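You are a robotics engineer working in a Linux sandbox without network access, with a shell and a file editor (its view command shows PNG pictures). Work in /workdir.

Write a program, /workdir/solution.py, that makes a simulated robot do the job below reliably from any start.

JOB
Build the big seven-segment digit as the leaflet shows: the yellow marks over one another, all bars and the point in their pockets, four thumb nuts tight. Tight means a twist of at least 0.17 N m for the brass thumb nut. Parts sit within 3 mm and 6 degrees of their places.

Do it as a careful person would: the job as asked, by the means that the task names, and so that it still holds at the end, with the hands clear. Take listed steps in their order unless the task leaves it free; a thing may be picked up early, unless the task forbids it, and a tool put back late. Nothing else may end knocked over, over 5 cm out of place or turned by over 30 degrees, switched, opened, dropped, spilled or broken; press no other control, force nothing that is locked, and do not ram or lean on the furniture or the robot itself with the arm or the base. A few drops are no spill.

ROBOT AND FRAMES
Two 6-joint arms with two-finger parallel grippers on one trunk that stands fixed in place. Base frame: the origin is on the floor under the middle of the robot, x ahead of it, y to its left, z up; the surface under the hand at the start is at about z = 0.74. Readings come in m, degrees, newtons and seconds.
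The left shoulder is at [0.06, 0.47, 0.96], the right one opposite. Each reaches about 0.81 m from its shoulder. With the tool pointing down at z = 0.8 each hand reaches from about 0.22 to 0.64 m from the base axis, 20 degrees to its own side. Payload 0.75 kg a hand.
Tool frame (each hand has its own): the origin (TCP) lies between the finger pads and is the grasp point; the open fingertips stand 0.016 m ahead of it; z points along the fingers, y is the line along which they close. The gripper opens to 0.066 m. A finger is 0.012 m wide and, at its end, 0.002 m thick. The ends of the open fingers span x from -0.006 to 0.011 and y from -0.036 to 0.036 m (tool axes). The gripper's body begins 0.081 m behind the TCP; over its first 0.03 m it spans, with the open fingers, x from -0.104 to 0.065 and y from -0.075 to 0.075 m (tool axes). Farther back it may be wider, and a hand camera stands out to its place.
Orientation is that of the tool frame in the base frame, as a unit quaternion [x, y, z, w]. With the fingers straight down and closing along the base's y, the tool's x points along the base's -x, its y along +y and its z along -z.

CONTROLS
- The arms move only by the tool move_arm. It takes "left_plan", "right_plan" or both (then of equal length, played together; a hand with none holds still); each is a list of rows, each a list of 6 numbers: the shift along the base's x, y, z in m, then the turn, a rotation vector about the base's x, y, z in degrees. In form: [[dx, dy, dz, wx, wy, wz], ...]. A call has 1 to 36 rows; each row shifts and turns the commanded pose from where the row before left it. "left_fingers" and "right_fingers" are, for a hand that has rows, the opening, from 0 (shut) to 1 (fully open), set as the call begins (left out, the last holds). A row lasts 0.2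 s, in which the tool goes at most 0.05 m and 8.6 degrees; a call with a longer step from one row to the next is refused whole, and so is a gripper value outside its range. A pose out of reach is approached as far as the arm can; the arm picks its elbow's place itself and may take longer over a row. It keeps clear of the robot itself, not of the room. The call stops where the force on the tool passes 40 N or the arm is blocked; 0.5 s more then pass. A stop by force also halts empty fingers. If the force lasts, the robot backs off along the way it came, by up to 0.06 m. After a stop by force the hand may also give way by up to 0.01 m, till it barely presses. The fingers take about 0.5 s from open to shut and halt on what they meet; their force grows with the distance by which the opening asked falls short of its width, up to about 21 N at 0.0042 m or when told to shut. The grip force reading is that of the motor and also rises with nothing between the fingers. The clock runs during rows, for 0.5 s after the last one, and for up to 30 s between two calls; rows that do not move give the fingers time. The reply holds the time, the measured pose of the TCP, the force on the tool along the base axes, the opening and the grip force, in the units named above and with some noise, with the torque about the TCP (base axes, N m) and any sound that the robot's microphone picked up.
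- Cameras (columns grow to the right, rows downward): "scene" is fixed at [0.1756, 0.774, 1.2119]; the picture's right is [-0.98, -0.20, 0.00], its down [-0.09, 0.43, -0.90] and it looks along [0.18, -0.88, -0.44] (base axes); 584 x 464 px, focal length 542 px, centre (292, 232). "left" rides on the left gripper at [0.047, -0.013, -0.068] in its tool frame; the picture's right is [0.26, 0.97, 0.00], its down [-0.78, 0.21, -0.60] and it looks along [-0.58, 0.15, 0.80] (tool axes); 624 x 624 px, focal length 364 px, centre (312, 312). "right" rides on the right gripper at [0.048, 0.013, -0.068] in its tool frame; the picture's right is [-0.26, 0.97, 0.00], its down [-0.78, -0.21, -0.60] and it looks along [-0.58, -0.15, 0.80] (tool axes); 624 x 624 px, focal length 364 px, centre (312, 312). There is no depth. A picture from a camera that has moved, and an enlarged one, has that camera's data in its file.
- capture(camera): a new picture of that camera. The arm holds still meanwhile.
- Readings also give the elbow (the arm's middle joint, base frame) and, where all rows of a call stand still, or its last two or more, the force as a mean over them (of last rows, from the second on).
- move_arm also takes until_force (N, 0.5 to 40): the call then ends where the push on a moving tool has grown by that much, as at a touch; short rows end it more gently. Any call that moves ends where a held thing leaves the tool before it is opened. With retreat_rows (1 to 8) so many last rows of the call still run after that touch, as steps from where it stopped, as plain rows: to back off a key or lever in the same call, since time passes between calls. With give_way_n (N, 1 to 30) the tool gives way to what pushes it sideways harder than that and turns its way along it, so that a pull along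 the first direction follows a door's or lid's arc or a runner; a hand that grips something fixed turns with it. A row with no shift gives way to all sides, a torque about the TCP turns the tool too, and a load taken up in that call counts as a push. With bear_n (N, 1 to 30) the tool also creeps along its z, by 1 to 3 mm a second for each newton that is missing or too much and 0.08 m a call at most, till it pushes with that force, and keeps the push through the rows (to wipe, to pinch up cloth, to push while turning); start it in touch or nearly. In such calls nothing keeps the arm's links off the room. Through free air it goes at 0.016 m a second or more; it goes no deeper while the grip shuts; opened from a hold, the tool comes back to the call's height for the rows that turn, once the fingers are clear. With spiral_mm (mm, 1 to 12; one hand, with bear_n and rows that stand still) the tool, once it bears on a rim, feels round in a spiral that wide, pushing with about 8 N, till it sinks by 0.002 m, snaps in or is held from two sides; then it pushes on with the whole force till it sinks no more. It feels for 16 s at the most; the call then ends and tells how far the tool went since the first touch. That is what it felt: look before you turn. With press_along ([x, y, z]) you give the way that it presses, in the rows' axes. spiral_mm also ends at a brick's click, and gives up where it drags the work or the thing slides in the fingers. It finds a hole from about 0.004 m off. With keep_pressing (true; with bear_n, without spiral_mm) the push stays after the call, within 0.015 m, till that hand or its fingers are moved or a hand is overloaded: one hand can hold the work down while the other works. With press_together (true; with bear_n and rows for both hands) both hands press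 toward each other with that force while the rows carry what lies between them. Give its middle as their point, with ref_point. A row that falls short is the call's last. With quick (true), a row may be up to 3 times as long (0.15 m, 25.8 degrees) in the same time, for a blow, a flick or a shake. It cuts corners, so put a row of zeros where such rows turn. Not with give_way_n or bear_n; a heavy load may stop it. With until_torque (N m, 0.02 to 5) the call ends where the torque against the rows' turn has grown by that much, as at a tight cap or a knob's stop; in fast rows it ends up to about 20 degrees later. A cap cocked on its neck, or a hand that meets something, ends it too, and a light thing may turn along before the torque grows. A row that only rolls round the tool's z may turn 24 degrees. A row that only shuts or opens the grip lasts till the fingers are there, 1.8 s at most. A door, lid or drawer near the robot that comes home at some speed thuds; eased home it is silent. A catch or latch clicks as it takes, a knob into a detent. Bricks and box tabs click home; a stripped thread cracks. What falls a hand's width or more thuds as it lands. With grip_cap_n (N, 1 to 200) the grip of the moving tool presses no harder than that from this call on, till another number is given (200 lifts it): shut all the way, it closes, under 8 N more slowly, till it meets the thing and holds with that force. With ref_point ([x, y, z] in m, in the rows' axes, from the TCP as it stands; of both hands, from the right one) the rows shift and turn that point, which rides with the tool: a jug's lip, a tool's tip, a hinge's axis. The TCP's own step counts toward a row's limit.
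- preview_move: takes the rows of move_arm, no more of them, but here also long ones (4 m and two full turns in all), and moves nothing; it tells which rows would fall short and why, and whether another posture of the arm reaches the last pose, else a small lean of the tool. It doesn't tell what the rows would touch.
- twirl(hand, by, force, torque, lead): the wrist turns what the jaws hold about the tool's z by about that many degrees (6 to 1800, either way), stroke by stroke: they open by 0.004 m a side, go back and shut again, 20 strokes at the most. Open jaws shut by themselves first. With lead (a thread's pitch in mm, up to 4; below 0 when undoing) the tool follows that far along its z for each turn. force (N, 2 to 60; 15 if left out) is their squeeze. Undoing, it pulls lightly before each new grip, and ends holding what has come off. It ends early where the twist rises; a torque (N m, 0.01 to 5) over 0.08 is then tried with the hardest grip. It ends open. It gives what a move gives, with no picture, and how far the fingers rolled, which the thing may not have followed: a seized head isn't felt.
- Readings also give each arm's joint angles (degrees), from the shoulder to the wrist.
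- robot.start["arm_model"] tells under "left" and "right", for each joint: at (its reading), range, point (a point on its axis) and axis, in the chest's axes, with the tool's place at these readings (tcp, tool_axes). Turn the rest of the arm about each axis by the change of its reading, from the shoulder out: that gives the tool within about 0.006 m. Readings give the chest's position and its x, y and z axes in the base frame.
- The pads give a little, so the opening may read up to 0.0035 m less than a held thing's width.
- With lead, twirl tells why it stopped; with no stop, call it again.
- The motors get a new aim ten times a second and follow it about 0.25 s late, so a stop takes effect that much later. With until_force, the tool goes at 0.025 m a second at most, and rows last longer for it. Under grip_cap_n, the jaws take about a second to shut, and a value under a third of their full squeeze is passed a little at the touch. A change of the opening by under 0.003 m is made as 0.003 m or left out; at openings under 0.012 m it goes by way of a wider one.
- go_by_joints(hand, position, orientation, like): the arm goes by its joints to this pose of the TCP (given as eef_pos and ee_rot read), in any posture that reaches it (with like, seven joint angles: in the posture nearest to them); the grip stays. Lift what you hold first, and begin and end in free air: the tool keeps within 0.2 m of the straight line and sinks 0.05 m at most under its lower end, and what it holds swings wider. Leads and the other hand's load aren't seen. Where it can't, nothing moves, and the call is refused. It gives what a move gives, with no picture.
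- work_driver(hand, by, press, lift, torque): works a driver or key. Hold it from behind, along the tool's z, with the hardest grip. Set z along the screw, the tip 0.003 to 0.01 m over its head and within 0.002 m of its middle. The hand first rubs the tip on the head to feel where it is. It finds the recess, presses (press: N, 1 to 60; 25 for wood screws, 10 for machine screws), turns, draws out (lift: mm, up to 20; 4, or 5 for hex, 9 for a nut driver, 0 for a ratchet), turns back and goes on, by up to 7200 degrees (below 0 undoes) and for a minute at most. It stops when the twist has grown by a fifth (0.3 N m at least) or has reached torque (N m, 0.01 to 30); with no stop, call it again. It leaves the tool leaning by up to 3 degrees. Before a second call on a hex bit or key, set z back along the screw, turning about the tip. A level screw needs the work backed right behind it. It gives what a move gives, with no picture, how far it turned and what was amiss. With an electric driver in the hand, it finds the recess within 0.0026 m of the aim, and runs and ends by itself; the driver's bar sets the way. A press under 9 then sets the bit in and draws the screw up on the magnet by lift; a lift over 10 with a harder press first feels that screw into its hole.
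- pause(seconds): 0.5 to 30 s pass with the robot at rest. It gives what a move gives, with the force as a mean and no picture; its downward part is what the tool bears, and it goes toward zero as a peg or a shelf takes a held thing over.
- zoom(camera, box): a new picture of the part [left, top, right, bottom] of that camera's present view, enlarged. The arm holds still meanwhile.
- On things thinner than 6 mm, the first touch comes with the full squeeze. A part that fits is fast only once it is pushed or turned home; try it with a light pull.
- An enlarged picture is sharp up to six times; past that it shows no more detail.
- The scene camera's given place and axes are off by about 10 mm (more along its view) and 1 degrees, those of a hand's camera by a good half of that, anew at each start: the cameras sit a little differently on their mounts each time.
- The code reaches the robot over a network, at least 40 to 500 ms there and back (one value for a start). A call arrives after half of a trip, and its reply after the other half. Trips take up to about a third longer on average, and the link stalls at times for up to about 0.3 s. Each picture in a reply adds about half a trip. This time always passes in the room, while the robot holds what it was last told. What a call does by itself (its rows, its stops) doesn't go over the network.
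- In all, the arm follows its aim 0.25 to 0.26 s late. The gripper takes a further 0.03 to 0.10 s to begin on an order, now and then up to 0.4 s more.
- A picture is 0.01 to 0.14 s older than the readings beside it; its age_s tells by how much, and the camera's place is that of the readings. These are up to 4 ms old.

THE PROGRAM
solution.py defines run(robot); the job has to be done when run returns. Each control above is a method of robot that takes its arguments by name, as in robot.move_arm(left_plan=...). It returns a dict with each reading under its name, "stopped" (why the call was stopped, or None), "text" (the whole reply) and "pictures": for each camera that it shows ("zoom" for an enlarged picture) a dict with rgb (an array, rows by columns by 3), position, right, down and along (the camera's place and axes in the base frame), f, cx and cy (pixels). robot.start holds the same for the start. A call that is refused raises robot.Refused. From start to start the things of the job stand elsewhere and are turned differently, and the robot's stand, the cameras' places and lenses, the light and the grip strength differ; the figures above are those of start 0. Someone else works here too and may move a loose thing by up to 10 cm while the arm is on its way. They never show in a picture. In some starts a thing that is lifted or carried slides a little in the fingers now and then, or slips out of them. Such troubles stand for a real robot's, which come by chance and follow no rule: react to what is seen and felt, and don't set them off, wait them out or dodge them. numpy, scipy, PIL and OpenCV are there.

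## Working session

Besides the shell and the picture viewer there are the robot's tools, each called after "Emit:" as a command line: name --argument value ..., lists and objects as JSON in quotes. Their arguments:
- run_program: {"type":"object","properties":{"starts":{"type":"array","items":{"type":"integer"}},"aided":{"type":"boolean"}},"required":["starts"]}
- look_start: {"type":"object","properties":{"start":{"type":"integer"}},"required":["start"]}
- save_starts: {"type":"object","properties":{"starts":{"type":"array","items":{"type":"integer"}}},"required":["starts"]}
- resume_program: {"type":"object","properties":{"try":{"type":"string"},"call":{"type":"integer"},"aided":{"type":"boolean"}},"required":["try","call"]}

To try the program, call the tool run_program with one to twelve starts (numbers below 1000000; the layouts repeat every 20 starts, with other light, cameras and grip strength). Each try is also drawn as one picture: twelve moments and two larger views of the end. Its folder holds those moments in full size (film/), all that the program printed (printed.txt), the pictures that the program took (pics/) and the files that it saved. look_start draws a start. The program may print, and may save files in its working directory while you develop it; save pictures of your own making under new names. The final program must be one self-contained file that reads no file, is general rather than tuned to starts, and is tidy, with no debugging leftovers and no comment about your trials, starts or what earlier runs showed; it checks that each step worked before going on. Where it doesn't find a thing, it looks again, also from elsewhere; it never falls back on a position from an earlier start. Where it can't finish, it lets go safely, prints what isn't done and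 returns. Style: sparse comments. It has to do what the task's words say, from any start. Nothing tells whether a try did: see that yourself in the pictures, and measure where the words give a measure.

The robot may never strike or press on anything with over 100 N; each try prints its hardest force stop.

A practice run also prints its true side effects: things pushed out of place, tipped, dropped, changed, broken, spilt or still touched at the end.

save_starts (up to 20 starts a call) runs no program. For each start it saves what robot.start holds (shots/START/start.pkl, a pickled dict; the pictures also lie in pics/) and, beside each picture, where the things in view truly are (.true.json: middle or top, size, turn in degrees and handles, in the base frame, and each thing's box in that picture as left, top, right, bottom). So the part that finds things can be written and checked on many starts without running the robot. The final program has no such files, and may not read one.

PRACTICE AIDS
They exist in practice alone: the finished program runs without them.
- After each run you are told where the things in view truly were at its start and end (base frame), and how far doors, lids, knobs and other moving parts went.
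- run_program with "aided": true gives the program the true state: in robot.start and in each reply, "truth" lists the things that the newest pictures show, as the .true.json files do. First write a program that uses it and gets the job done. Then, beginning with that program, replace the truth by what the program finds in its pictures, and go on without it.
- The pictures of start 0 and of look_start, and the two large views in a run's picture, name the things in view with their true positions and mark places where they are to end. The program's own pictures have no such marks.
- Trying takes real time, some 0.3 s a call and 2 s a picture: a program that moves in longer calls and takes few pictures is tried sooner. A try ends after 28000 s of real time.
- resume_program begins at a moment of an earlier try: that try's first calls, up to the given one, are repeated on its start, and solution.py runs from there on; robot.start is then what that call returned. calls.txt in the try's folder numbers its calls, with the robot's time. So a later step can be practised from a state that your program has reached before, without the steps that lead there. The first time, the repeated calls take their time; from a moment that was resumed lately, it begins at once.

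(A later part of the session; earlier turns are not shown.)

```bash
cd /workdir && cat src/n_job.py src/z_run.py dev/full.py dev/rec.py
```

```text
class Place:
    def __init__(self, shape, x, y, z, yaw=0):
        self.shape, self.seat = shape, frame(np.array([x, y, z]) * MM, turn(EZ, yaw))


# The leaflet's steps; within a step the far places come first, while there is most room for a leaning hand.
STEPS = [
    ('the four spacers', [Place(SPACER, x, y, 12) for x, y, _ in STUDS / MM]),
    ('the lamp board', [Place(BOARD, 0, 0, 32)]),
    ('the reflector', [Place(REFLECTOR, 0, 0, 34.4)]),
    ('the cross bars', [Place(BAR, x, y, 34.4, 90) for x, y in CROSS_BARS]),
    ('the upright bars and the point', [Place(BAR, x, y, 34.4) for x, y in UPRIGHT_BARS] + [Place(POINT, *POINT_PLACE, 34.4)]),
    ('the four tight nuts', [Place(NUT, x, y, THREAD_TOP / MM) for x, y, _ in STUDS / MM]),
]
PATIENCE = 14
MISHAPS = (Trouble, ValueError, IndexError, cv2.error)


class Inspector(Tightener):
    """Keeps track of which places are filled."""

    def occupant(self, place):
        return next((thing for thing in self.world.all(place.shape)
                     if thing.seat is not None and norm(thing.seat[:2, 3] - place.seat[:2, 3]) < 0.008), None)

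    def done(self, place):
        thing = self.occupant(place)
        return thing is not None and (thing.shape is not NUT or thing.tight)

    def missing(self, shape):
        return sum(place.shape is shape and not self.occupant(place) for _, places in STEPS for place in places)

    def things_at(self, place):
        spot = apply(self.world.base, place.seat[:3, 3])
        return [thing for thing in self.world.all(place.shape) if place.shape in PLATES or norm((thing.middle - spot)[:2]) < 0.012]

    def seat_shown(self, place, picture):
        """The seat on which a picture shows a part in this place, or None, and how well the part's edges were found."""
        shape, world = place.shape, self.world
        seats = [seat for drop in (0, 3, 6) for seat in turned(moved(place.seat, -EZ * drop * MM), (0, 10, 20))]
        spread, others = (0.8, 0.8, 2.5, 2, 2, 8 if shape is NUT else 1), world.solids(*self.things_at(place))
        fit = max((Fit(shape, [picture], world.base @ seat, spread, FINE, others) for seat in (seats if shape is NUT else seats[:1])),
                  key=lambda fit: fit.support)
        off = gap(inv(world.base) @ fit.pose, place.seat)
        print(f'sits s{fit.support:.2f} n{fit.matches:.0f}', E6(off), end=' ')  #dbg
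        seen = fit.support > 0.57 and fit.matches > 15 and norm(off[:2]) < 3 * MM
        level = tilt_of(fit.pose) < (2 if shape in PLATES else 7) and (shape in (SPACER, NUT) or abs(off[2]) < 3.2 * MM)
        return moved(place.seat, EZ * off[2] * (shape is NUT)) if seen and level else None, fit

    def audit(self, place, picture=None):
        """Finds out whether a place is filled, from this picture or from close by, and notes it."""
        world, large = self.world, place.shape in PLATES
        seat, fit = self.seat_shown(place, picture) if picture else (None, None)
        middle, eye = apply(world.base @ place.seat, place.shape.middle), None
        for _ in range(2):
            picture = seat is None and self.look(middle, 0.26 if large else 0.16, unlike=eye)
            if picture:
                if not large:
                    self.check_base(picture)
                (seat, fit), eye = self.seat_shown(place, picture), picture.eye
                if 0 < fit.support < 0.35 and fit.matches > 30 * fit.support:
                    break
        thing = self.occupant(place)
        if seat is None:
            world.forget(thing)
        elif thing is None:
            world.forget(*self.things_at(place))
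            thing = Thing(place.shape, world.base @ seat)
            thing.seat = seat
            thing.turned = turning_done(thing)
            world.things.append(thing)
        return seat is not None

    def review(self, places):
        """Looks over these places once more; any that turns out empty is open again."""
        picture = self.look(self.world.topmost.middle, 0.22)
        if picture:
            self.check_base(picture)
        for place in places:
            self.audit(place, picture)


class Builder(Inspector):
    """Works through the leaflet, and takes a new look whenever something has gone wrong."""

    def __init__(self, robot):
        super().__init__(robot)
        self.setbacks, self.busy_at = 0, None

    def plan(self, thing, place, planner=plan_next):
        return planner(self.hands, self.world, thing, self.world.base @ place.seat, hover_of(thing.shape) + 0.008, self.setbacks)

    def choose(self, place):
        """The loose part that is easiest to bring to a place."""
        world, best = self.world, (np.inf, None)

        def remoteness(thing):
            return norm(thing.middle - apply(world.base, place.seat[:3, 3])) + 0.3 * world.failures_near(thing.middle, 0.015)
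        for thing in sorted(world.loose(place.shape), key=remoteness):
            plan = self.plan(thing, place)
            best = min(best, (plan.cost + 10 * remoteness(thing) if plan else np.inf, thing), key=lambda entry: entry[0])
            if plan and plan.cost < 3.5:
                break
        if not best[1] and not world.loose(place.shape):
            raise Trouble('no ' + place.shape.name + ' is to be found')
        return best[1] or min(world.loose(place.shape), key=remoteness)

    def fetch(self, place):
        """Picks up a part for this place; gives the plan for it."""
        world = self.world
        if not world.loose(place.shape):
            self.search(place.shape, world.base[:3, 3] if self.busy_at is None else self.busy_at, 1, 44)
        thing = self.choose(place)
        self.busy_at = thing.middle
        thing, picture = self.examine(thing)
        plan = self.plan(thing, place)
        if not plan:
            world.forget(thing)
            raise Trouble('the ' + place.shape.name + ' cannot be brought to its place')
        print(f'\n{place.shape.name}', (place.seat[:2, 3] * 1e3).round().tolist(), f'c{len(LOG) + BASECALL[0]}', plan.hand.side, 'final' if plan.final else 'relay', f'{plan.cost:.1f} tilt {tilt_of(thing.pose):.0f} {180 - tilt_of(thing.pose @ plan.grasp):.0f},{180 - tilt_of(plan.goal @ plan.grasp):.0f}', end=' ')  #dbg
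        if plan.final and place.shape in PLATES:
            hand = self.use(plan.hand)
            hand.open_wide()
            hand.travel(hand.solve(moved(plan.goal @ plan.grasp, EZ * hover_of(place.shape))))
            self.check_base(hand.snap())
            plan.goal = world.base @ place.seat
        self.pick(thing, plan, picture)
        return plan

    def put_aside(self, hand, place):
        plan = self.setbacks % 3 and self.plan(hand.held, place, plan_relay)
        if plan:
            self.deliver(plan)
        else:
            self.put_back(hand)

    def advance(self, place):
        """One leg of the work on a place."""
        holders = [hand for hand in self.hands if hand.held]
        if holders:
            self.put_aside(holders[0], place)
            self.relocate_base()
        elif self.occupant(place):
            self.tighten(self.occupant(place), self.setbacks)
        else:
            plan = self.fetch(place)
            self.deliver(plan)
            if plan.final and not self.audit(place, plan.hand.snap()):
                self.busy_at = plan.goal[:3, 3]
                raise Trouble('the ' + place.shape.name + ' does not sit in its place')

    def withdraw(self, hand):
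        """Gets a hand out of whatever it was doing, straight upward."""
        if hand.held and hand.width < 0.006:
            self.world.forget(hand.held)
            hand.held, self.busy_at = None, hand.pose[:3, 3] * (1, 1, 0) + EZ * TRAY
        with contextlib.suppress(Trouble):
            if hand.shut and not hand.held and hand.width > 0.006:
                hand.fingers(hand.width + 0.012)
        with contextlib.suppress(Trouble):
            hand.lift(TRAY + 0.11 - apply(hand.pose, FINGERTIP)[2])
        if not hand.synced:
            hand.synchronise()

    def recover(self, place):
        for hand in self.hands:
            self.withdraw(hand)
        if place and not any(hand.held for hand in self.hands):
            if self.relocate_base() or place.shape in PLATES:
                self.audit(place)
            if self.busy_at is not None and not self.occupant(place):
                self.world.failures.append(self.busy_at)
                self.search(place.shape, self.busy_at, self.missing(place.shape), 5)

    def persist(self, action, place=None):
        """Does one thing; tells whether it went well, and if not, gets ready for another try."""
        try:
            action()
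            return True
        except MISHAPS as trouble:
            print('\nTROUBLE', str(trouble)[:90], f'c{len(LOG) + BASECALL[0]}', '' if isinstance(trouble, Trouble) else __import__('traceback').format_exc()[-700:])  #dbg
            self.setbacks += 1
            if self.setbacks > PATIENCE:
                raise Trouble(str(trouble)) from trouble
            with contextlib.suppress(*MISHAPS):
                self.recover(place)
            return False

    def fill(self, places):
        for _ in range(12 * len(places) + PATIENCE):
            waiting = [place for place in places if not self.done(place)]
            if not waiting:
                return
            place = waiting[self.setbacks // 4 % len(waiting)]
            if self.persist(lambda: self.advance(place), place) and self.done(place):
                self.setbacks = 0
        raise Trouble('the work does not get on')

    def build(self):
        while not self.persist(self.prepare):
            pass
        for _, places in STEPS:
            checkpoint(self, f'step{[p for _, p in STEPS].index(places)}')  #dbg
            self.fill(places)
        on_top = [place for _, places in STEPS[3:] for place in places]
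        for _ in range(3):
            print('\nreview', f'c{len(LOG) + BASECALL[0]}')  #dbg
            if self.persist(lambda: self.review(on_top), on_top[0]) and all(map(self.done, on_top)):
                return
            self.fill(on_top)

    def finish(self):
        """Leaves both hands empty and clear of the work."""
        for hand in self.hands:
            with contextlib.suppress(*MISHAPS):
                self.withdraw(hand)
                if hand.held:
                    self.put_back(hand)
            with contextlib.suppress(*MISHAPS):
                hand.park()


def run(robot):
    job = Builder(robot)
    try:
        job.build()
    except Trouble as trouble:
        print('Stopped:', trouble)
    finally:
        job.finish()
    left = [name for name, places in STEPS if not all(map(job.done, places))]
    print('Not done: ' + ', '.join(left) if left else 'The digit is built and its four nuts are tight.')
def main(robot):
    job=Builder(robot)
    try: job.build()
    except (Trouble,Capped) as e: print('GAVE UP',repr(e))
    job.finish()
    print('\nLEFT',[n for n,ps in STEPS if not all(job.done(p) for p in ps)],len(LOG),'calls')


import pickle, time, os
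LOG=[]
CAP=[2200]
class Capped(Exception): pass
class Rec:
    def __init__(s,robot):
        s.r=robot; s.start=robot.start; s.Refused=robot.Refused
        s.add('start',{},robot.start)
    def add(s,name,kw,r):
        d={k:v for k,v in r.items() if k!='pictures'}
        d['pictures']={c:{a:b for a,b in p.items() if a!='rgb'} for c,p in r['pictures'].items()}
        LOG.append((name,kw,d))
    def __getattr__(s,name):
        def f(**kw):
            if len(LOG)==CAP[0]: LOG.append(LOG[-1]); raise Capped()
            r=getattr(s.r,name)(**kw); s.add(name,kw,r); return r
        return f
    def save(s):
        pickle.dump(LOG,open('log.pkl','wb'))
def note(**k): LOG[-1][2].update(k)
np.set_printoptions(suppress=True,linewidth=200,precision=2)
def describe(world): return [(t.shape.name,t.pose.copy(),None if t.seat is None else t.seat.copy()) for t in world.things]
SHAPES={s.name:s for s in (BASE,BOARD,REFLECTOR,SPACER,NUT,BAR,POINT)}
def restore(world,things):
    world.things=[]
    for n,p,s in things:
        t=Thing(SHAPES[n],p); t.seat=s; world.things.append(t)
HANDKEYS='offset mount nominal_mount shift q command aim bias synced shut width parked calibrated grip origin gains'.split()
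def checkpoint(job,name):
    st=dict(things=describe(job.world),call=len(LOG)-1+BASECALL[0],hands=[{k:getattr(h,k) for k in HANDKEYS}|dict(lens={k:v for k,v in h.lens.items() if k!='rgb'},held=h.held and job.world.things.index(h.held)) for h in job.hands])
    pickle.dump(st,open(f'{name}.ck','wb')); print('checkpoint',name,'call',st['call'])
BASECALL=[0]
def resumed(cls,robot,file):
    st=pickle.load(open(file,'rb')); BASECALL[0]=st['call']
    class R: pass
    old=robot.start; s=dict(old); s['pictures']={sd:h['lens']|dict(rgb=np.zeros((624,624,3),'u1')) for sd,h in zip(('left','right'),st['hands'])}
    s.setdefault('chest position',[0,0,.96])
    for sd in ('left','right'):
        for k,v in (('_joint angles',[0,0,0,90,0,90,0]),('_eef_pos',[.3,0,1]),('_ee_rot',[0,1,0,0]),('_gripper_width',.066),('_grasp_force',0),('_force',[0,0,0]),('_torque',[0,0,0])): s.setdefault(sd+k,v)
    robot.start=s; job=cls(robot); restore(job.world,st['things'])
    for h,d in zip(job.hands,st['hands']):
        for k in HANDKEYS: setattr(h,k,d.get(k,getattr(h,k)))
        if 'gains' not in d: h.gains=np.ones(3)
        if 'aim' not in d: h.aim=h.forward(h.command)
        h.held=None if d['held'] is None else job.world.things[d['held']]
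    pickle.dump(st,open('resumed.ck','wb'))
    return job
import builtins
_OUT=open('out.txt','a') if 'Builder' in globals() and not os.path.exists('lib.py') else None
def print(*a,**k):
    if _OUT is None: return builtins.print(*a,**k)
    builtins.print(*a,**k,file=_OUT); _OUT.flush()
    if a and isinstance(a[0],str) and a[0].strip().startswith(('TROUBLE','GAVE','LEFT')): builtins.print(a[0].strip(),*a[1:])
```

```bash
cd /workdir && grep -n -A32 "^strokes" runs/037_start506/out.txt | cut -c1-200 | sed -n 1,140p
```

```text
43:strokes left -45.0 75 30 c701 [489.9 -29.3] -0.1
44-base s0.88 n75 [-0.0 -0.5 -0.0 -0.0 0.0 -0.0] nut s0.81 [0.1 0.7 0.1] z60.5 
45-   0 [1.7 1.5 -1.2 0.7 -0.2 0.2] tw 0.14 as 1.6 w23.8 [-0.7 -0.6 0.0 0.1 0.5 0.1] [-9.1  6.1  2.3] [0.98 0.85] 
46-   75 [0.7 1.9 0.3 0.6 -0.2 0.1] tw 0.11 as 0.8 w22.4 [-1.0 0.3 -0.1 -0.0 0.6 0.0] [-7.8  4.   2. ] [0.97 0.82] 
47-   150 [0.2 1.7 0.5 0.5 -0.1 0.2] tw 0.12 as 0.9 w22.4 [-0.9 0.5 0.8 -0.2 0.6 -0.4] [-6.3  2.6 -0.3] [0.94 0.77] 
48-   225 nut s0.66 [ 0.4 -1.1  0.1] z59.9 [][0.9 0.5 -0.1 0.5 -0.2 -0.1] tw 0.16 as 1.4 w23.8 [-0.8 -0.9 -0.1 -0.2 0.4 -0.2] [-9.2  5.5  2. ] [0.92 0.66] 
49-   300 [0.0 0.5 1.0 0.4 -0.1 0.1] tw 0.13 as 0.7 w22.4 [-0.7 -0.3 1.1 -0.2 0.5 0.1] [-8.7  5.1  1.3] [0.96 0.85] 
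50-   375 [0.3 1.1 -0.1 0.4 -0.1 0.1] tw 0.15 as 1.0 w22.4 [-1.1 0.9 0.0 0.2 0.7 -0.3] [-6.8  3.6  0.7] [1.02 0.94] 
51-   450 nut s0.63 [ 0.1 -0.6 -0.1] z59.3 [][0.6 0.8 0.0 0.5 0.1 0.1] tw 0.12 as 2.2 w22.4 [-1.2 1.5 0.3 0.2 0.7 0.1] [-6.5  2.8  0.6] [1.1  1.14] 
52-   525 [0.0 1.8 -0.4 0.5 -0.0 -0.1] tw 0.14 as 0.9 w22.4 [-1.3 -0.3 -0.1 0.0 0.5 0.2] [-11.4   8.    2.4] [1.01 0.91] 
53-   600 [-0.5 1.1 0.3 0.5 -0.2 0.1] tw 0.17 as 0.8 w23.4 [-1.4 -0.1 0.4 -0.2 0.3 0.1] [-9.   5.6  1.3] [0.94 0.75] 
54-   675 nut s0.65 [ 0.4 -1.  -0.1] z58.6 [][1.3 0.7 -0.7 0.4 -0.2 0.0] tw 0.16 as 1.9 w22.4 [-1.2 0.0 -0.2 -0.0 0.5 -0.2] [-7.7  3.   1.2] [0.96 0.69] 
55-   750 [0.4 0.6 1.1 0.3 0.0 0.2] tw 0.14 as 1.6 w22.4 [-1.4 0.5 1.1 0.1 0.3 -0.2] [-8.1  4.4  1.4] [1.05 1.01] 
56-   825 [-1.0 1.6 -0.6 0.5 -0.0 -0.1] tw 0.12 as 0.6 w23.4 [-1.3 0.5 -0.3 0.3 0.6 -0.2] [-3.6  0.7 -0.3] [0.86 0.56] 
57-   900 nut s0.61 [-0.  -0.8  0.1] z58.0 [][0.4 -0.7 0.7 0.4 -0.2 -0.0] tw 0.11 as 2.0 w22.4 [-1.5 -0.0 0.7 0.2 0.6 -0.2] [-6.3  2.4 -1.2] [0.97 0.79] 
58-   975 [0.6 1.3 0.2 0.5 -0.2 0.3] tw 0.16 as 1.5 w22.4 [-1.5 -0.3 0.8 0.1 0.5 0.2] [-8.7  3.9  2.6] [1.11 1.08] 
59-   1050 [0.1 2.6 -0.8 0.7 0.1 0.3] tw 0.11 as 2.0 w22.4 [-1.8 0.6 0.4 0.1 0.6 0.0] [-7.6  4.   0.5] [1.14 1.09] 
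60-   1125 nut s0.62 [ 0.6 -0.4  0.1] z57.5 [][1.0 1.9 0.3 0.4 -0.0 0.2] tw 0.10 as 1.6 w22.4 [-1.3 0.6 0.6 0.1 0.7 -0.2] [-6.8  3.   1.2] [1.06 0.97] 
61-   1200 [-1.1 1.6 0.0 0.3 0.1 0.2] tw 0.15 as 1.3 w22.4 [-1.1 -0.4 0.1 -0.2 0.5 0.1] [-7.1  3.5  0.2] [0.86 0.58] 
62-   1275 [0.5 1.5 0.3 0.4 -0.0 0.2] tw 0.11 as 1.6 w23.4 [-1.0 -0.6 0.7 -0.1 0.5 -0.4] [-6.7  4.2  0.4] [0.89 0.68] 
63-   1350 nut s0.65 [ 1.  -0.8 -0.2] z56.7 [][0.7 0.3 0.1 0.4 0.0 0.1] tw 0.13 as 1.1 w22.4 [-0.5 0.5 0.2 0.0 0.6 -0.3] [-6.5  3.4  0.2] [0.88 0.71] 
64-   1425 [0.5 1.9 0.1 0.5 0.0 0.3] tw 0.15 as 1.2 w22.4 [-0.8 1.1 0.4 0.1 0.6 0.1] [-7.3  4.3  0.6] [0.97 0.92] 
65-   1500 [0.6 1.6 -1.1 0.4 -0.1 0.2] tw 0.15 as 0.7 w23.4 [-0.8 0.7 -0.6 0.3 0.6 -0.1] [-7.1  3.1  1. ] [1.08 1.  ] 
66-   1575 nut s0.58 [-0.  -0.8 -0.4] z55.7 [][-0.8 0.2 -0.2 0.3 0.1 0.3] tw 0.18 as 0.8 w23.8 [-1.3 0.5 -0.1 -0.0 0.2 -0.0] [-10.6   6.3   3.5] [1.06 1.01] 
67-   1650 [-0.0 2.1 -0.7 0.6 0.1 0.0] tw 0.17 as 0.6 w22.4 [-1.2 -0.2 -0.4 -0.1 0.3 0.2] [-10.    5.9   1.8] [1.04 0.92] 
68-   1725 [0.7 1.6 0.2 0.3 0.1 0.5] tw 0.11 as 1.9 w22.4 [-1.4 1.0 0.6 0.1 0.6 -0.0] [-9.5  6.2  1.1] [1.19 1.29] 
69-   1800 nut s0.60 [ 0.3 -0.7  0.3] z55.4 [][0.1 2.2 -0.8 0.7 0.2 -0.0] tw 0.11 as 1.2 w22.4 [-1.5 1.2 -0.3 0.1 0.7 0.1] [-8.2  4.5  2. ] [1.08 1.02] 
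70-   1875 [-0.7 2.3 -0.5 0.5 0.4 0.0] tw 0.07 as 0.7 w22.4 [-1.0 0.0 -0.1 -0.3 0.4 0.2] [-7.6  6.1  2.7] [0.96 0.87] 
71-   1905 [-1.6 1.1 -1.3 0.7 0.0 0.1] tw 0.07 as 0.4 w23.1 [-1.3 0.5 -1.2 0.0 0.2 -0.1] [-6.4  5.1  1.9] [0.95 0.77] 
72-   1935 nut s0.67 [ 1.  -0.3 -0.2] z54.8 [][1.0 1.3 -0.9 0.7 -0.0 0.0] tw 0.09 as 0.8 w23.8 [-0.5 0.2 -0.6 -0.3 0.3 0.3] [-10.5   8.2   3.9] [0.96 0.78] 
73-   1965 [0.1 2.1 -0.6 0.4 -0.1 0.2] tw -0.02 as 0.6 w23.4 [-0.4 0.5 -0.3 -0.1 0.7 0.3] [-6.2  3.8  1.7] [0.9 0.6] 
74-   1995 [1.0 1.5 0.3 0.4 -0.2 0.0] tw 0.04 as 0.7 w22.4 [-0.1 -0.0 0.9 -0.5 0.4 0.2] [-7.7  5.3  2.6] [0.9 0.6] 
75-   2025 [0.6 0.8 -0.5 0.4 -0.2 0.2] tw 0.16 as 0.4 w23.8 [0.0 0.3 -0.1 -0.3 0.1 0.2] [-9.3  6.9  3.9] [1.01 0.75] 
--
90:strokes right -30.0 105 45 c932 [491.8 -34.1] -2.3
91-base s0.84 n57 [0.1 0.3 -0.1 -0.0 0.0 -0.0] nut s0.91 [ 0.1 -0.3  0.5] z60.8 
92-   0 [-0.9 0.5 -1.7 0.1 0.6 -0.1] tw 0.09 as 0.8 w23.8 [-0.2 -0.5 -1.1 -0.2 -0.1 0.1] [-9.  -9.   3.1] [0.92 0.69] 
93-   105 [-1.4 0.3 -0.1 0.1 0.7 -0.2] tw 0.14 as 0.8 w22.0 [-0.2 -0.7 0.2 -0.4 0.0 -0.2] [-7.5 -8.1  1.6] [1.01 0.85] 
94-   210 nut s0.85 [ 0.9  0.  -0.1] z60.1 [(141.0, 0.816)][-1.6 0.5 -0.2 0.2 0.4 0.0] tw 0.12 as 1.3 w22.4 [0.8 -0.9 0.2 -0.3 0.2 -0.2] [-5.2 -6.2  0.9] [0.71 0.21] 
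95-   315 [0.1 1.0 1.1 0.4 0.1 -0.0] tw 0.13 as 2.2 w22.4 [0.6 -0.9 0.7 -0.2 -0.3 -0.2] [-7.  -6.8 -0.1] [0.74 0.31] 
96-   420 nut s0.88 [0.1 0.  0.2] z59.7 [(-40.0, 0.816)][-0.4 1.0 -0.1 0.2 0.6 -0.0] tw 0.11 as 1.7 w22.0 [-0.5 -0.5 1.0 -0.5 0.0 -0.0] [-9.7 -8.7  1.9] [1.08 0.93] 
97-   525 [-2.3 0.5 -0.3 0.3 0.4 0.2] tw 0.16 as 0.9 w22.4 [-1.6 -0.3 0.1 -0.5 0.3 -0.2] [-4.7 -5.2 -0.2] [0.94 0.56] 
98-   630 nut s0.85 [ 0.6  0.3 -0.2] z59.0 [(140.0, 0.815)][-0.5 0.9 1.2 0.1 0.6 -0.1] tw 0.12 as 1.5 w22.4 [-1.0 -0.3 1.1 -0.4 0.2 0.0] [-7.1 -7.6  0.1] [1.08 0.96] 
99-   735 [-1.9 0.1 0.1 0.1 0.7 0.0] tw 0.10 as 1.6 w22.4 [-1.8 -0.2 0.3 -0.5 0.3 -0.2] [-6.5 -7.1  0.7] [1.13 1.06] 
100-   840 nut s0.82 [0.5 0.3 0.2] z58.6 [(-39.0, 0.815)][-2.5 1.5 1.0 -0.3 0.7 0.1] tw 0.12 as 1.6 w22.4 [-1.6 -0.0 -0.6 -0.4 0.3 0.1] [-9.  -9.4  1.7] [1.13 1.21] 
101-   945 [-3.5 -1.5 -1.9 -0.1 0.9 -0.2] tw 0.14 as 1.2 w23.8 [0.5 -0.6 1.2 -0.2 0.1 -0.2] [-7.  -6.5  0.2] [0.79 0.34] 
102-   1050 nut s0.90 [ 0.2 -0.3  0. ] z58.1 [(128.0, 0.814)][-0.5 0.5 0.2 0.3 0.2 0.2] tw 0.18 as 1.6 w23.4 [0.9 -1.0 0.4 0.0 -0.1 -0.1] [-8.7 -7.8  1.4] [0.87 0.46] 
103-   1155 [-0.7 0.8 -0.3 0.3 0.3 0.1] tw 0.13 as 1.5 w22.4 [0.6 -1.2 -0.3 -0.3 0.1 -0.2] [-9.  -8.2  3.2] [0.96 0.54] 
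104-   1260 nut s0.88 [0.1 0.3 0.1] z57.6 [(-84.0, 0.814)][-0.7 0.9 0.9 -0.2 0.5 -0.1] tw 0.18 as 1.6 w22.0 [-0.2 -0.8 1.4 -0.4 -0.1 0.2] [-8.3 -8.8  1.7] [1.17 1.1 ] 
105-   1365 [-2.2 -0.6 0.6 -0.2 0.8 -0.1] tw 0.06 as 2.4 w22.4 [-2.4 0.2 0.7 -0.7 0.4 0.2] [-5.  -6.2  0.6] [1.12 1.11] 
106-   1470 nut s0.89 [0.5 0.  0.2] z57.2 [(95.0, 0.813)][-1.1 -0.2 -0.1 -0.0 0.9 0.1] tw 0.10 as 2.3 w22.4 [-2.2 -0.2 0.4 -0.5 0.0 0.5] [-6.2 -5.1  1.3] [1.47 1.79] 
107-   1575 [-3.8 -0.7 -0.3 -0.3 0.9 0.0] tw 0.11 as 2.0 w22.4 [-2.2 -0.1 -0.1 -0.5 0.0 0.3] [-7.7 -7.7  2.1] [1.27 1.4 ] 
108-   1680 nut s0.89 [ 0.4  0.1 -0. ] z56.6 [(-85.0, 0.813)][-2.7 -0.8 -0.8 -0.3 0.9 0.2] tw 0.13 as 1.5 w22.4 [-1.5 -0.5 -1.3 -0.4 0.0 0.2] [-11.1 -10.    3.4] [1.3  1.44] 
109-   1785 [-3.3 -0.5 -0.8 -0.4 0.8 -0.2] tw 0.12 as 1.0 w22.0 [-0.3 -0.8 0.7 -0.5 0.2 -0.1] [-7.7 -8.4  0.5] [1.08 1.01] 
110-   1890 nut s0.78 [-0.1  0.7 -0.1] z55.9 [(96.0, 0.812)][-2.0 -0.4 -1.2 -0.2 0.7 -0.0] tw 0.09 as 1.1 w23.4 [-1.8 -1.0 -1.5 -0.2 0.2 -0.1] [-9.6 -7.7  3.6] [1.1  1.05] 
111-   1920 [-2.0 -1.1 0.0 -0.1 0.4 -0.1] tw 0.02 as 1.3 w23.8 [-1.7 -0.9 -0.1 -0.5 0.2 0.0] [-3.7 -2.9 -0.4] [0.89 0.71] 
112-   1950 [-1.3 -0.7 -0.3 -0.0 0.3 0.1] tw 0.07 as 0.6 w22.4 [-1.3 -0.6 -0.4 -0.6 0.4 0.2] [-3.3 -3.4  1. ] [0.79 0.51] 
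113-   1980 [-0.8 0.2 -0.5 0.1 0.1 0.0] tw 0.03 as 0.8 w23.4 [-1.4 -0.8 -0.8 -0.6 0.4 -0.0] [-1.1 -1.8  0. ] [0.77 0.41] 
114-   2010 nut s0.78 [ 0.3 -0.1 -0.2] z55.4 [(-26.0, 0.812)][-0.1 0.2 -0.4 -0.1 0.0 0.0] tw 0.01 as 0.2 w23.8 [0.3 -0.1 -0.1 -0.4 -0.0 0.3] [-5.8 -5.2  0.8] [0.79 0.45] 
115-   2040 [-1.2 -0.9 -0.4 -0.0 0.2 -0.0] tw 0.09 as 0.6 w22.4 [-1.4 -1.1 -1.0 -0.6 0.3 0.2] [ 2.5  1.9 -0.1] [0.66 0.16] 
116-   2070 [0.8 0.8 -0.3 0.1 0.0 0.0] tw 0.09 as 0.8 w23.4 [0.8 0.2 0.0 -0.3 -0.2 -0.1] [-8.2 -6.6  2.5] [0.82 0.42] 
117-   2100 [-0.6 0.3 0.1 -0.2 0.1 0.1] tw 0.00 as 0.4 w23.8 [-0.3 -0.4 0.1 -0.5 0.1 0.1] [-4.2 -3.   0.8] [0.84 0.49] 
118-   2130 nut s0.74 [0.1 0.1 0.1] z55.1 [(-147.0, 0.811)][-0.8 0.6 0.4 0.2 0.2 0.0] tw 0.05 as 0.1 w22.0 [-0.3 -0.1 0.4 -0.4 -0.2 0.1] [-4.9 -4.4  0.8] [0.77 0.38] 
119-   2160 [-0.0 -0.3 -0.3 0.1 0.2 -0.0] tw 0.06 as 0.2 w23.4 [-0.4 -0.4 -0.1 -0.3 0.2 -0.0] [-6.7 -5.6  2.1] [0.82 0.46] 
120-   2190 [-0.9 1.3 0.3 0.2 0.0 0.1] tw 0.04 as 0.1 w23.8 [0.0 0.1 0.3 -0.4 0.1 0.4] [-4.4 -4.4  1.7] [0.8  0.42] 
121-   2220 [-0.2 -0.3 -0.2 0.2 0.3 -0.1] tw 0.07 as 0.1 w22.0 [-0.0 -0.2 -0.0 -0.2 -0.2 0.3] [-5.9 -5.4  2.5] [0.81 0.42] 
122-   2250 nut s0.75 [ 0.1 -0.   0.1] z54.9 [(95.0, 0.811)][-1.3 1.4 0.6 -0.0 -0.1 0.2] tw 0.07 as 0.3 w22.4 [-0.1 0.1 0.8 -0.3 -0.2 0.1] [-5.8 -5.6  1. ] [0.73 0.31] 
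--
134:strokes left 0.0 300 142 c1124 [495. -33.] -1.7
135-base s0.90 n96 [-0.1 0.1 0.1 0.1 -0.0 0.1] nut s0.95 [ 0.5 -0.2  0.5] z61.6 
136-   0 [-1.9 0.7 6.9 0.1 0.2 -0.3] tw 0.08 as 1.4 w22.4 [-1.7 0.8 1.7 0.1 0.3 -0.2] [ 4.8 -4.7  1.9] [0.64 0.36] 
137-   300 nut s0.86 [ 0.3 -0.9 -0.7] z60.0 [][-0.4 -0.6 1.5 0.0 0.1 -0.2] tw 0.07 as 0.2 w23.8 [0.0 -0.4 2.3 -0.4 -0.0 -0.4] [-1.8  2.1  0.1] [0.64 0.36] 
138-   600 nut s0.86 [0.1 0.1 0.2] z59.4 [][-1.4 1.7 0.9 0.2 0.3 -0.5] tw 0.07 as 3.4 w22.4 [-2.9 0.6 1.6 0.1 0.4 -0.2] [ 2.6 -2.   0.6] [0.64 0.36] 
139-   900 nut s0.88 [ 0.  -0.2 -0.2] z58.4 [][0.3 0.0 3.3 -0.1 -0.0 -0.2] tw 0.05 as 1.7 w22.4 [-1.9 -0.1 3.5 -0.3 0.2 -0.5] [ 4.9 -6.4  0.1] [0.64 0.36] 
140-   1200 nut s0.87 [0.  0.1 0. ] z57.6 [][0.4 -1.2 5.1 -0.4 -0.3 -0.4] tw 0.05 as 0.1 w23.8 [0.0 -0.8 3.1 -0.4 0.0 -0.2] [-2.5  3.5 -0.1] [0.64 0.36] 
141-   1500 nut s0.87 [-0.2  0.1  0.1] z56.9 [][-0.6 0.9 1.9 0.1 0.1 -0.5] tw 0.01 as 2.6 w22.4 [-2.1 0.0 2.7 -0.0 0.3 -0.2] [ 6.1 -8.3  1.9] [0.64 0.36] 
142-   1800 nut s0.87 [-0.2  1.1  0.1] z56.2 [][-1.2 0.8 -1.2 -0.3 -0.0 -0.4] tw 0.06 as 1.1 w22.4 [-1.4 1.0 -0.3 0.0 0.2 -0.2] [ 1.  -0.8 -0.4] [0.64 0.36] 
143-   1905 [-0.4 1.6 -1.7 0.2 -0.1 -0.3] tw 0.09 as 0.7 w23.8 [-0.6 1.3 -1.0 0.1 -0.2 -0.2] [ 0.1 -0.7 -0.2] [0.64 0.36] 
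144-   1965 nut s0.96 [-0.3 -1.1 -0.1] z55.6 [][-1.0 0.0 0.5 0.2 -0.1 -0.3] tw 0.07 as 0.2 w22.4 [-0.7 -0.4 1.0 -0.3 -0.4 -0.1] [-2.   2.2  0. ] [0.64 0.36] 
145-   2025 [-0.6 -0.6 4.8 -0.2 -0.3 -0.5] tw 0.06 as 1.9 w22.4 [0.4 -2.0 3.2 -0.7 -0.5 -0.3] [-0.4  0.3 -1.8] [0.64 0.36] 
146-   2085 nut s0.90 [0.  0.3 0.1] z55.4 [][-0.1 -0.2 2.3 -0.3 -0.4 0.1] tw 0.08 as 0.6 w23.8 [-0.1 -0.7 2.2 -0.4 -0.4 -0.1] [-2.2  4.5 -4.8] [0.64 0.36] 
147-   2145 [-1.5 -0.2 3.5 -0.1 -0.0 -0.3] tw 0.37 as 2.1 w23.8 [0.4 -2.1 0.8 -0.7 -0.6 -1.0] [-3.4  2.5  4.4] [0.64 0.36] 
148-   2205 nut s0.95 [-0.2  0.1  0.1] z55.3 [][-1.4 0.8 -1.0 -0.1 -0.1 -0.2] tw 0.32 as 1.8 w23.4 [-0.4 -0.4 -0.8 -0.3 -0.4 -0.7] [-2.8  1.2  3.4] [0.64 0.36] 
149-   2235 nut s0.97 [ 0.2 -0.  -0.1] z55.1 [][-1.6 1.3 0.3 0.2 0.1 -0.2] tw 0.31 as 2.2 w23.4 [-0.1 -0.6 0.4 -0.3 -0.5 -0.7] [-2.4  1.3  1.9] [0.64 0.36] firm 3
150-nut s0.89 [-0.  -0.1  0.4] z55.5 base s0.91 n94 [-0.5 0.3 -0.1 -0.0 -0.0 0.0] 
151-nut [-92.0, -48.0] c1229 left final 1.0 tilt 0 22,22 pick s0.82 [0.4 -0.6 -0.0 0.1 0.2 -0.1] err [-0.0 0.4 0.5 0.4 0.1 0.0] w22.4/23
152-  grip s0.97 n76 [-0.5 -0.0 -0.4 0.3 0.2 1.3] base s0.80 n98 [0.5 -0.2 -0.3 -0.1 -0.1 0.1] [0.1 -3.8,4.4][-0.3 -3.6,5.3][-0.1 -3.3,4.8][-0.5 -2.8,4.4][-1.7 -2.7,1.9][-1.0 -3.0,4.5]|in [-1.0 0.6 -0
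153:strokes right 0.0 300 142 c1412 [495.2 -33.6] -1.5
154-base s0.83 n105 [-0.7 -0.5 0.5 0.2 0.2 0.4] nut s0.92 [0.  1.2 1.1] z62.3 
155-   0 [0.5 0.3 2.2 0.1 -0.2 0.1] tw 0.07 as 1.3 w22.4 [-0.6 -0.4 2.7 -0.0 0.1 -0.1] [ 3.7  4.8 -0.5] [0.64 0.36] 
156-   300 nut s0.92 [ 0.8  0.  -1.2] z60.2 [(-122.0, 0.816)][0.0 0.0 -0.3 0.0 0.2 -0.0] tw 0.09 as 0.2 w23.8 [0.1 -0.1 0.4 -0.1 0.2 -0.1] [2.5 0.5 1. ] [0.64 0.36] 
157-   600 nut s0.92 [ 0.  -0.2 -0. ] z59.3 [(-63.0, 0.815)][-0.3 -0.0 -1.1 0.0 0.2 -0.2] tw 0.05 as 0.3 w22.4 [0.1 -0.4 -0.4 -0.1 0.1 -0.0] [1.7 2.2 3.1] [0.64 0.36] 
158-   900 nut s0.93 [0.1 0.1 0.1] z58.6 [(10.0, 0.814)][-0.0 -0.2 -1.1 -0.1 0.1 -0.2] tw 0.09 as 0.2 w23.8 [0.1 -0.4 -0.1 -0.1 0.2 -0.1] [1.7 1.6 1.5] [0.64 0.36] 
159-   1200 nut s0.93 [-0.  -0.2 -0.1] z57.7 [(70.0, 0.813)][-0.3 -0.6 -1.1 -0.2 0.2 0.1] tw 0.12 as 1.8 w22.4 [0.0 -2.1 -0.6 -0.4 0.4 -0.3] [2.3 2.9 1. ] [0.64 0.36] 
160-   1500 nut s0.90 [0.  0.2 0.3] z57.1 [(145.0, 0.813)][0.0 -1.2 -1.4 -0.3 0.2 -0.0] tw 0.06 as 1.5 w22.4 [0.3 -1.9 -0.5 -0.3 0.3 0.0] [0.3 0.2 0.3] [0.64 0.36] 
161-   1800 nut s0.97 [-0.8  0.1  0.3] z56.6 [(-165.0, 0.812)][-0.5 -0.9 -1.0 -0.3 0.1 -0.1] tw 0.08 as 0.3 w22.4 [-0.6 -0.5 -0.5 -0.1 0.2 0.1] [2.5 2.4 1.3] [0.64 0.36] 
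162-   1905 [-0.3 0.5 -0.4 0.2 0.1 -0.1] tw 0.10 as 0.5 w24.1 [-0.1 0.1 -0.3 0.0 0.1 -0.2] [1.9 1.4 0.9] [0.64 0.36] 
163-   1965 nut s0.87 [ 0.1 -0.3  0.1] z56.2 [(39.0, 0.811)][0.4 -0.4 -0.5 -0.1 0.0 0.2] tw 0.06 as 0.4 w22.4 [0.2 -0.4 -0.4 0.0 0.1 0.2] [ 1.   0.2 -1. ] [0.64 0.36] 
164-   2025 [1.0 0.1 -0.6 0.0 -0.2 -0.1] tw 0.03 as 1.5 w22.4 [1.5 0.5 -0.5 0.2 -0.3 -0.1] [-0.5 -0.2  2.4] [0.64 0.36] 
165-   2085 nut s0.93 [-0.3 -0.2  0.2] z56.1 [(-74.0, 0.811)][0.3 0.6 -0.6 0.3 -0.0 0.1] tw 0.11 as 1.0 w23.8 [0.8 0.2 -0.6 0.2 -0.2 -0.2] [0.7 0.9 0.8] [0.64 0.36] 
166-   2145 [0.3 0.1 -0.7 0.1 0.0 -0.2] tw 0.19 as 3.4 w23.1 [2.8 1.5 -0.1 0.4 -0.7 -0.3] [-3.4 -3.5  3. ] [0.64 0.36] 
167-   2205 nut s0.92 [-0.2  0.  -0.1] z55.7 [(178.0, 0.811)][0.1 -0.3 -0.7 -0.0 0.1 -0.1] tw 0.13 as 8.8 w17.1 [7.0 4.8 1.3 1.3 -1.5 -0.1] [-8.  -7.5  5.2] [0.64 0.36] 
168-TROUBLE the fingers slipped off the nut c1480 
169-base s0.88 n184 [0.1 0.2 -0.2 -0.0 0.1 -0.0] base s0.86 n124 [-0.4 0.4 0.1 0.1 -0.0 -0.0] sits s0.96 n87 [0.6 -0.3 -2.9 1.3 1.1 13.8] 
170:strokes right 0.0 300 142 c1487 [495.8 -31.8] -1.7
171-base s0.87 n107 [-0.2 0.0 -0.2 -0.1 0.1 0.1] nut s0.89 [ 0.  -0.5  1.6] z56.4 
172-   2265 [-0.1 0.2 1.3 0.2 -0.0 -0.1] tw 0.12 as 9.7 w17.1 [7.0 5.6 2.8 1.5 -1.5 0.0] [-7.5 -7.3  4.9] [0.64 0.36] 
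173-TROUBLE the fingers slipped off the nut c1498 
174-base s0.90 n188 [0.2 0.0 -0.3 -0.0 0.1 -0.0] base s0.84 n122 [-0.2 0.5 0.3 0.1 -0.1 -0.0] sits s0.97 n87 [0.6 -0.3 -3.1 1.2 0.9 13.4] 
175:strokes right 0.0 300 142 c1505 [496.8 -30.6] -1.8
176-base s0.84 n102 [-0.2 -0.1 -0.3 -0.1 0.0 0.0] nut s0.90 [-0.1 -0.6  0.4] z56.5 
177-   2325 [-0.6 0.6 -0.1 0.2 0.1 -0.1] tw 0.10 as 9.2 w17.5 [6.8 5.3 2.1 1.3 -1.5 -0.1] [-7.4 -7.7  5.6] [0.64 0.36] 
178-TROUBLE the fingers slipped off the nut c1515 
179-base s0.89 n187 [0.1 0.3 -0.2 -0.0 0.1 -0.0] base s0.82 n121 [-0.4 0.7 0.1 0.1 -0.1 0.0] sits s0.97 n87 [1.0 -0.5 -2.5 0.7 -0.3 12.7] 
180:strokes right 0.0 300 142 c1522 [497.8 -29.4] -1.8
181-base s0.87 n105 [-0.3 -0.2 -0.1 -0.1 0.1 0.0] nut s0.91 [-0.1 -0.6  0. ] z56.5 
182-   2385 [0.5 1.0 0.1 0.4 -0.1 0.2] tw 0.08 as 8.1 w17.5 [6.0 4.5 2.1 1.2 -1.4 -0.1] [-8.2 -8.5  4.7] [0.64 0.36] 
183-TROUBLE the fingers slipped off the nut c1533 
184-base s0.90 n190 [0.1 0.4 -0.1 -0.0 0.1 -0.0] base s0.85 n124 [-0.2 0.4 0.2 0.1 -0.0 -0.0] sits s0.98 n88 [0.5 -0.4 -3.1 0.8 1.3 12.1] 
185:strokes right 0.0 300 142 c1540 [499.3 -27.7] -2.0
186-base s0.84 n101 [-0.0 -0.1 -0.2 -0.1 0.0 0.0] nut s0.90 [-0.2 -0.6  0.5] z56.8 
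187-   2445 [1.1 1.5 2.6 0.4 -0.2 -0.0] tw 0.07 as 8.9 w17.5 [6.6 5.2 2.5 1.4 -1.4 0.1] [-4.4 -4.5  6.5] [0.64 0.36] 
188-TROUBLE the fingers slipped off the nut c1553 
189-base s0.90 n188 [0.1 0.3 -0.2 -0.0 0.1 -0.0] base s0.83 n120 [-0.2 0.4 0.3 0.1 -0.0 -0.0] sits s0.95 n86 [0.5 -0.3 -3.6 0.8 1.2 11.8] 
190:strokes right 0.0 300 142 c1560 [500.5 -26.3] -2.1
191-base s0.88 n107 [-0.2 -0.1 -0.1 -0.1 0.0 0.0] nut s0.89 [-0.  -0.6 -0. ] z56.8 
192-   2505 [0.3 0.5 1.7 0.2 -0.2 0.0] tw 0.06 as 8.5 w17.5 [6.3 4.6 2.7 1.2 -1.5 -0.0] [-7.6 -7.8  5.7] [0.64 0.36] 
193-TROUBLE the fingers slipped off the nut c1571 
194-base s0.91 n191 [0.1 0.3 -0.1 -0.0 0.1 -0.0] base s0.84 n126 [-0.2 0.2 0.0 0.1 -0.0 -0.0] sits s0.97 n88 [0.6 -0.3 -3.4 0.9 1.1 11.5] 
195:strokes right 0.0 300 142 c1578 [501.8 -24.9] -2.2
196-base s0.86 n104 [-0.2 -0.1 -0.1 -0.0 0.0 0.0] nut s0.88 [-0.2 -0.6  0.3] z56.8 
197-   2565 [-0.2 0.1 1.6 0.1 0.0 0.1] tw 0.07 as 8.6 w17.8 [6.2 4.7 2.7 1.2 -1.4 -0.3] [-8.  -7.9  4.8] [0.64 0.36] 
198-TROUBLE the fingers slipped off the nut c1588 
199-base s0.91 n191 [0.1 0.4 -0.1 -0.0 0.1 -0.0] base s0.82 n117 [-0.1 0.4 0.0 0.1 -0.0 -0.0] sits s0.97 n88 [0.6 -0.1 -3.8 1.5 0.7 11.2] 
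200:strokes right 0.0 300 142 c1595 [503.2 -23.5] -2.3
201-base s0.85 n101 [-0.2 0.1 -0.1 -0.0 0.0 0.0] nut s0.88 [-0.  -0.6 -0.1] z56.5 
202-   2625 [-0.2 0.1 1.2 0.0 -0.1 0.1] tw 0.11 as 8.5 w17.8 [6.4 4.7 2.2 1.2 -1.5 0.1] [-6.8 -6.9  4.7] [0.64 0.36] 
203-TROUBLE the fingers slipped off the nut c1605 
204-base s0.89 n188 [0.1 0.3 -0.1 -0.0 0.1 -0.0] base s0.83 n118 [-0.1 0.3 0.0 0.1 -0.0 0.0] sits s0.97 n88 [0.6 -0.4 -3.1 1.1 0.9 11.4] 
205:strokes right 0.0 300 142 c1612 [504.4 -22. ] -2.4
```

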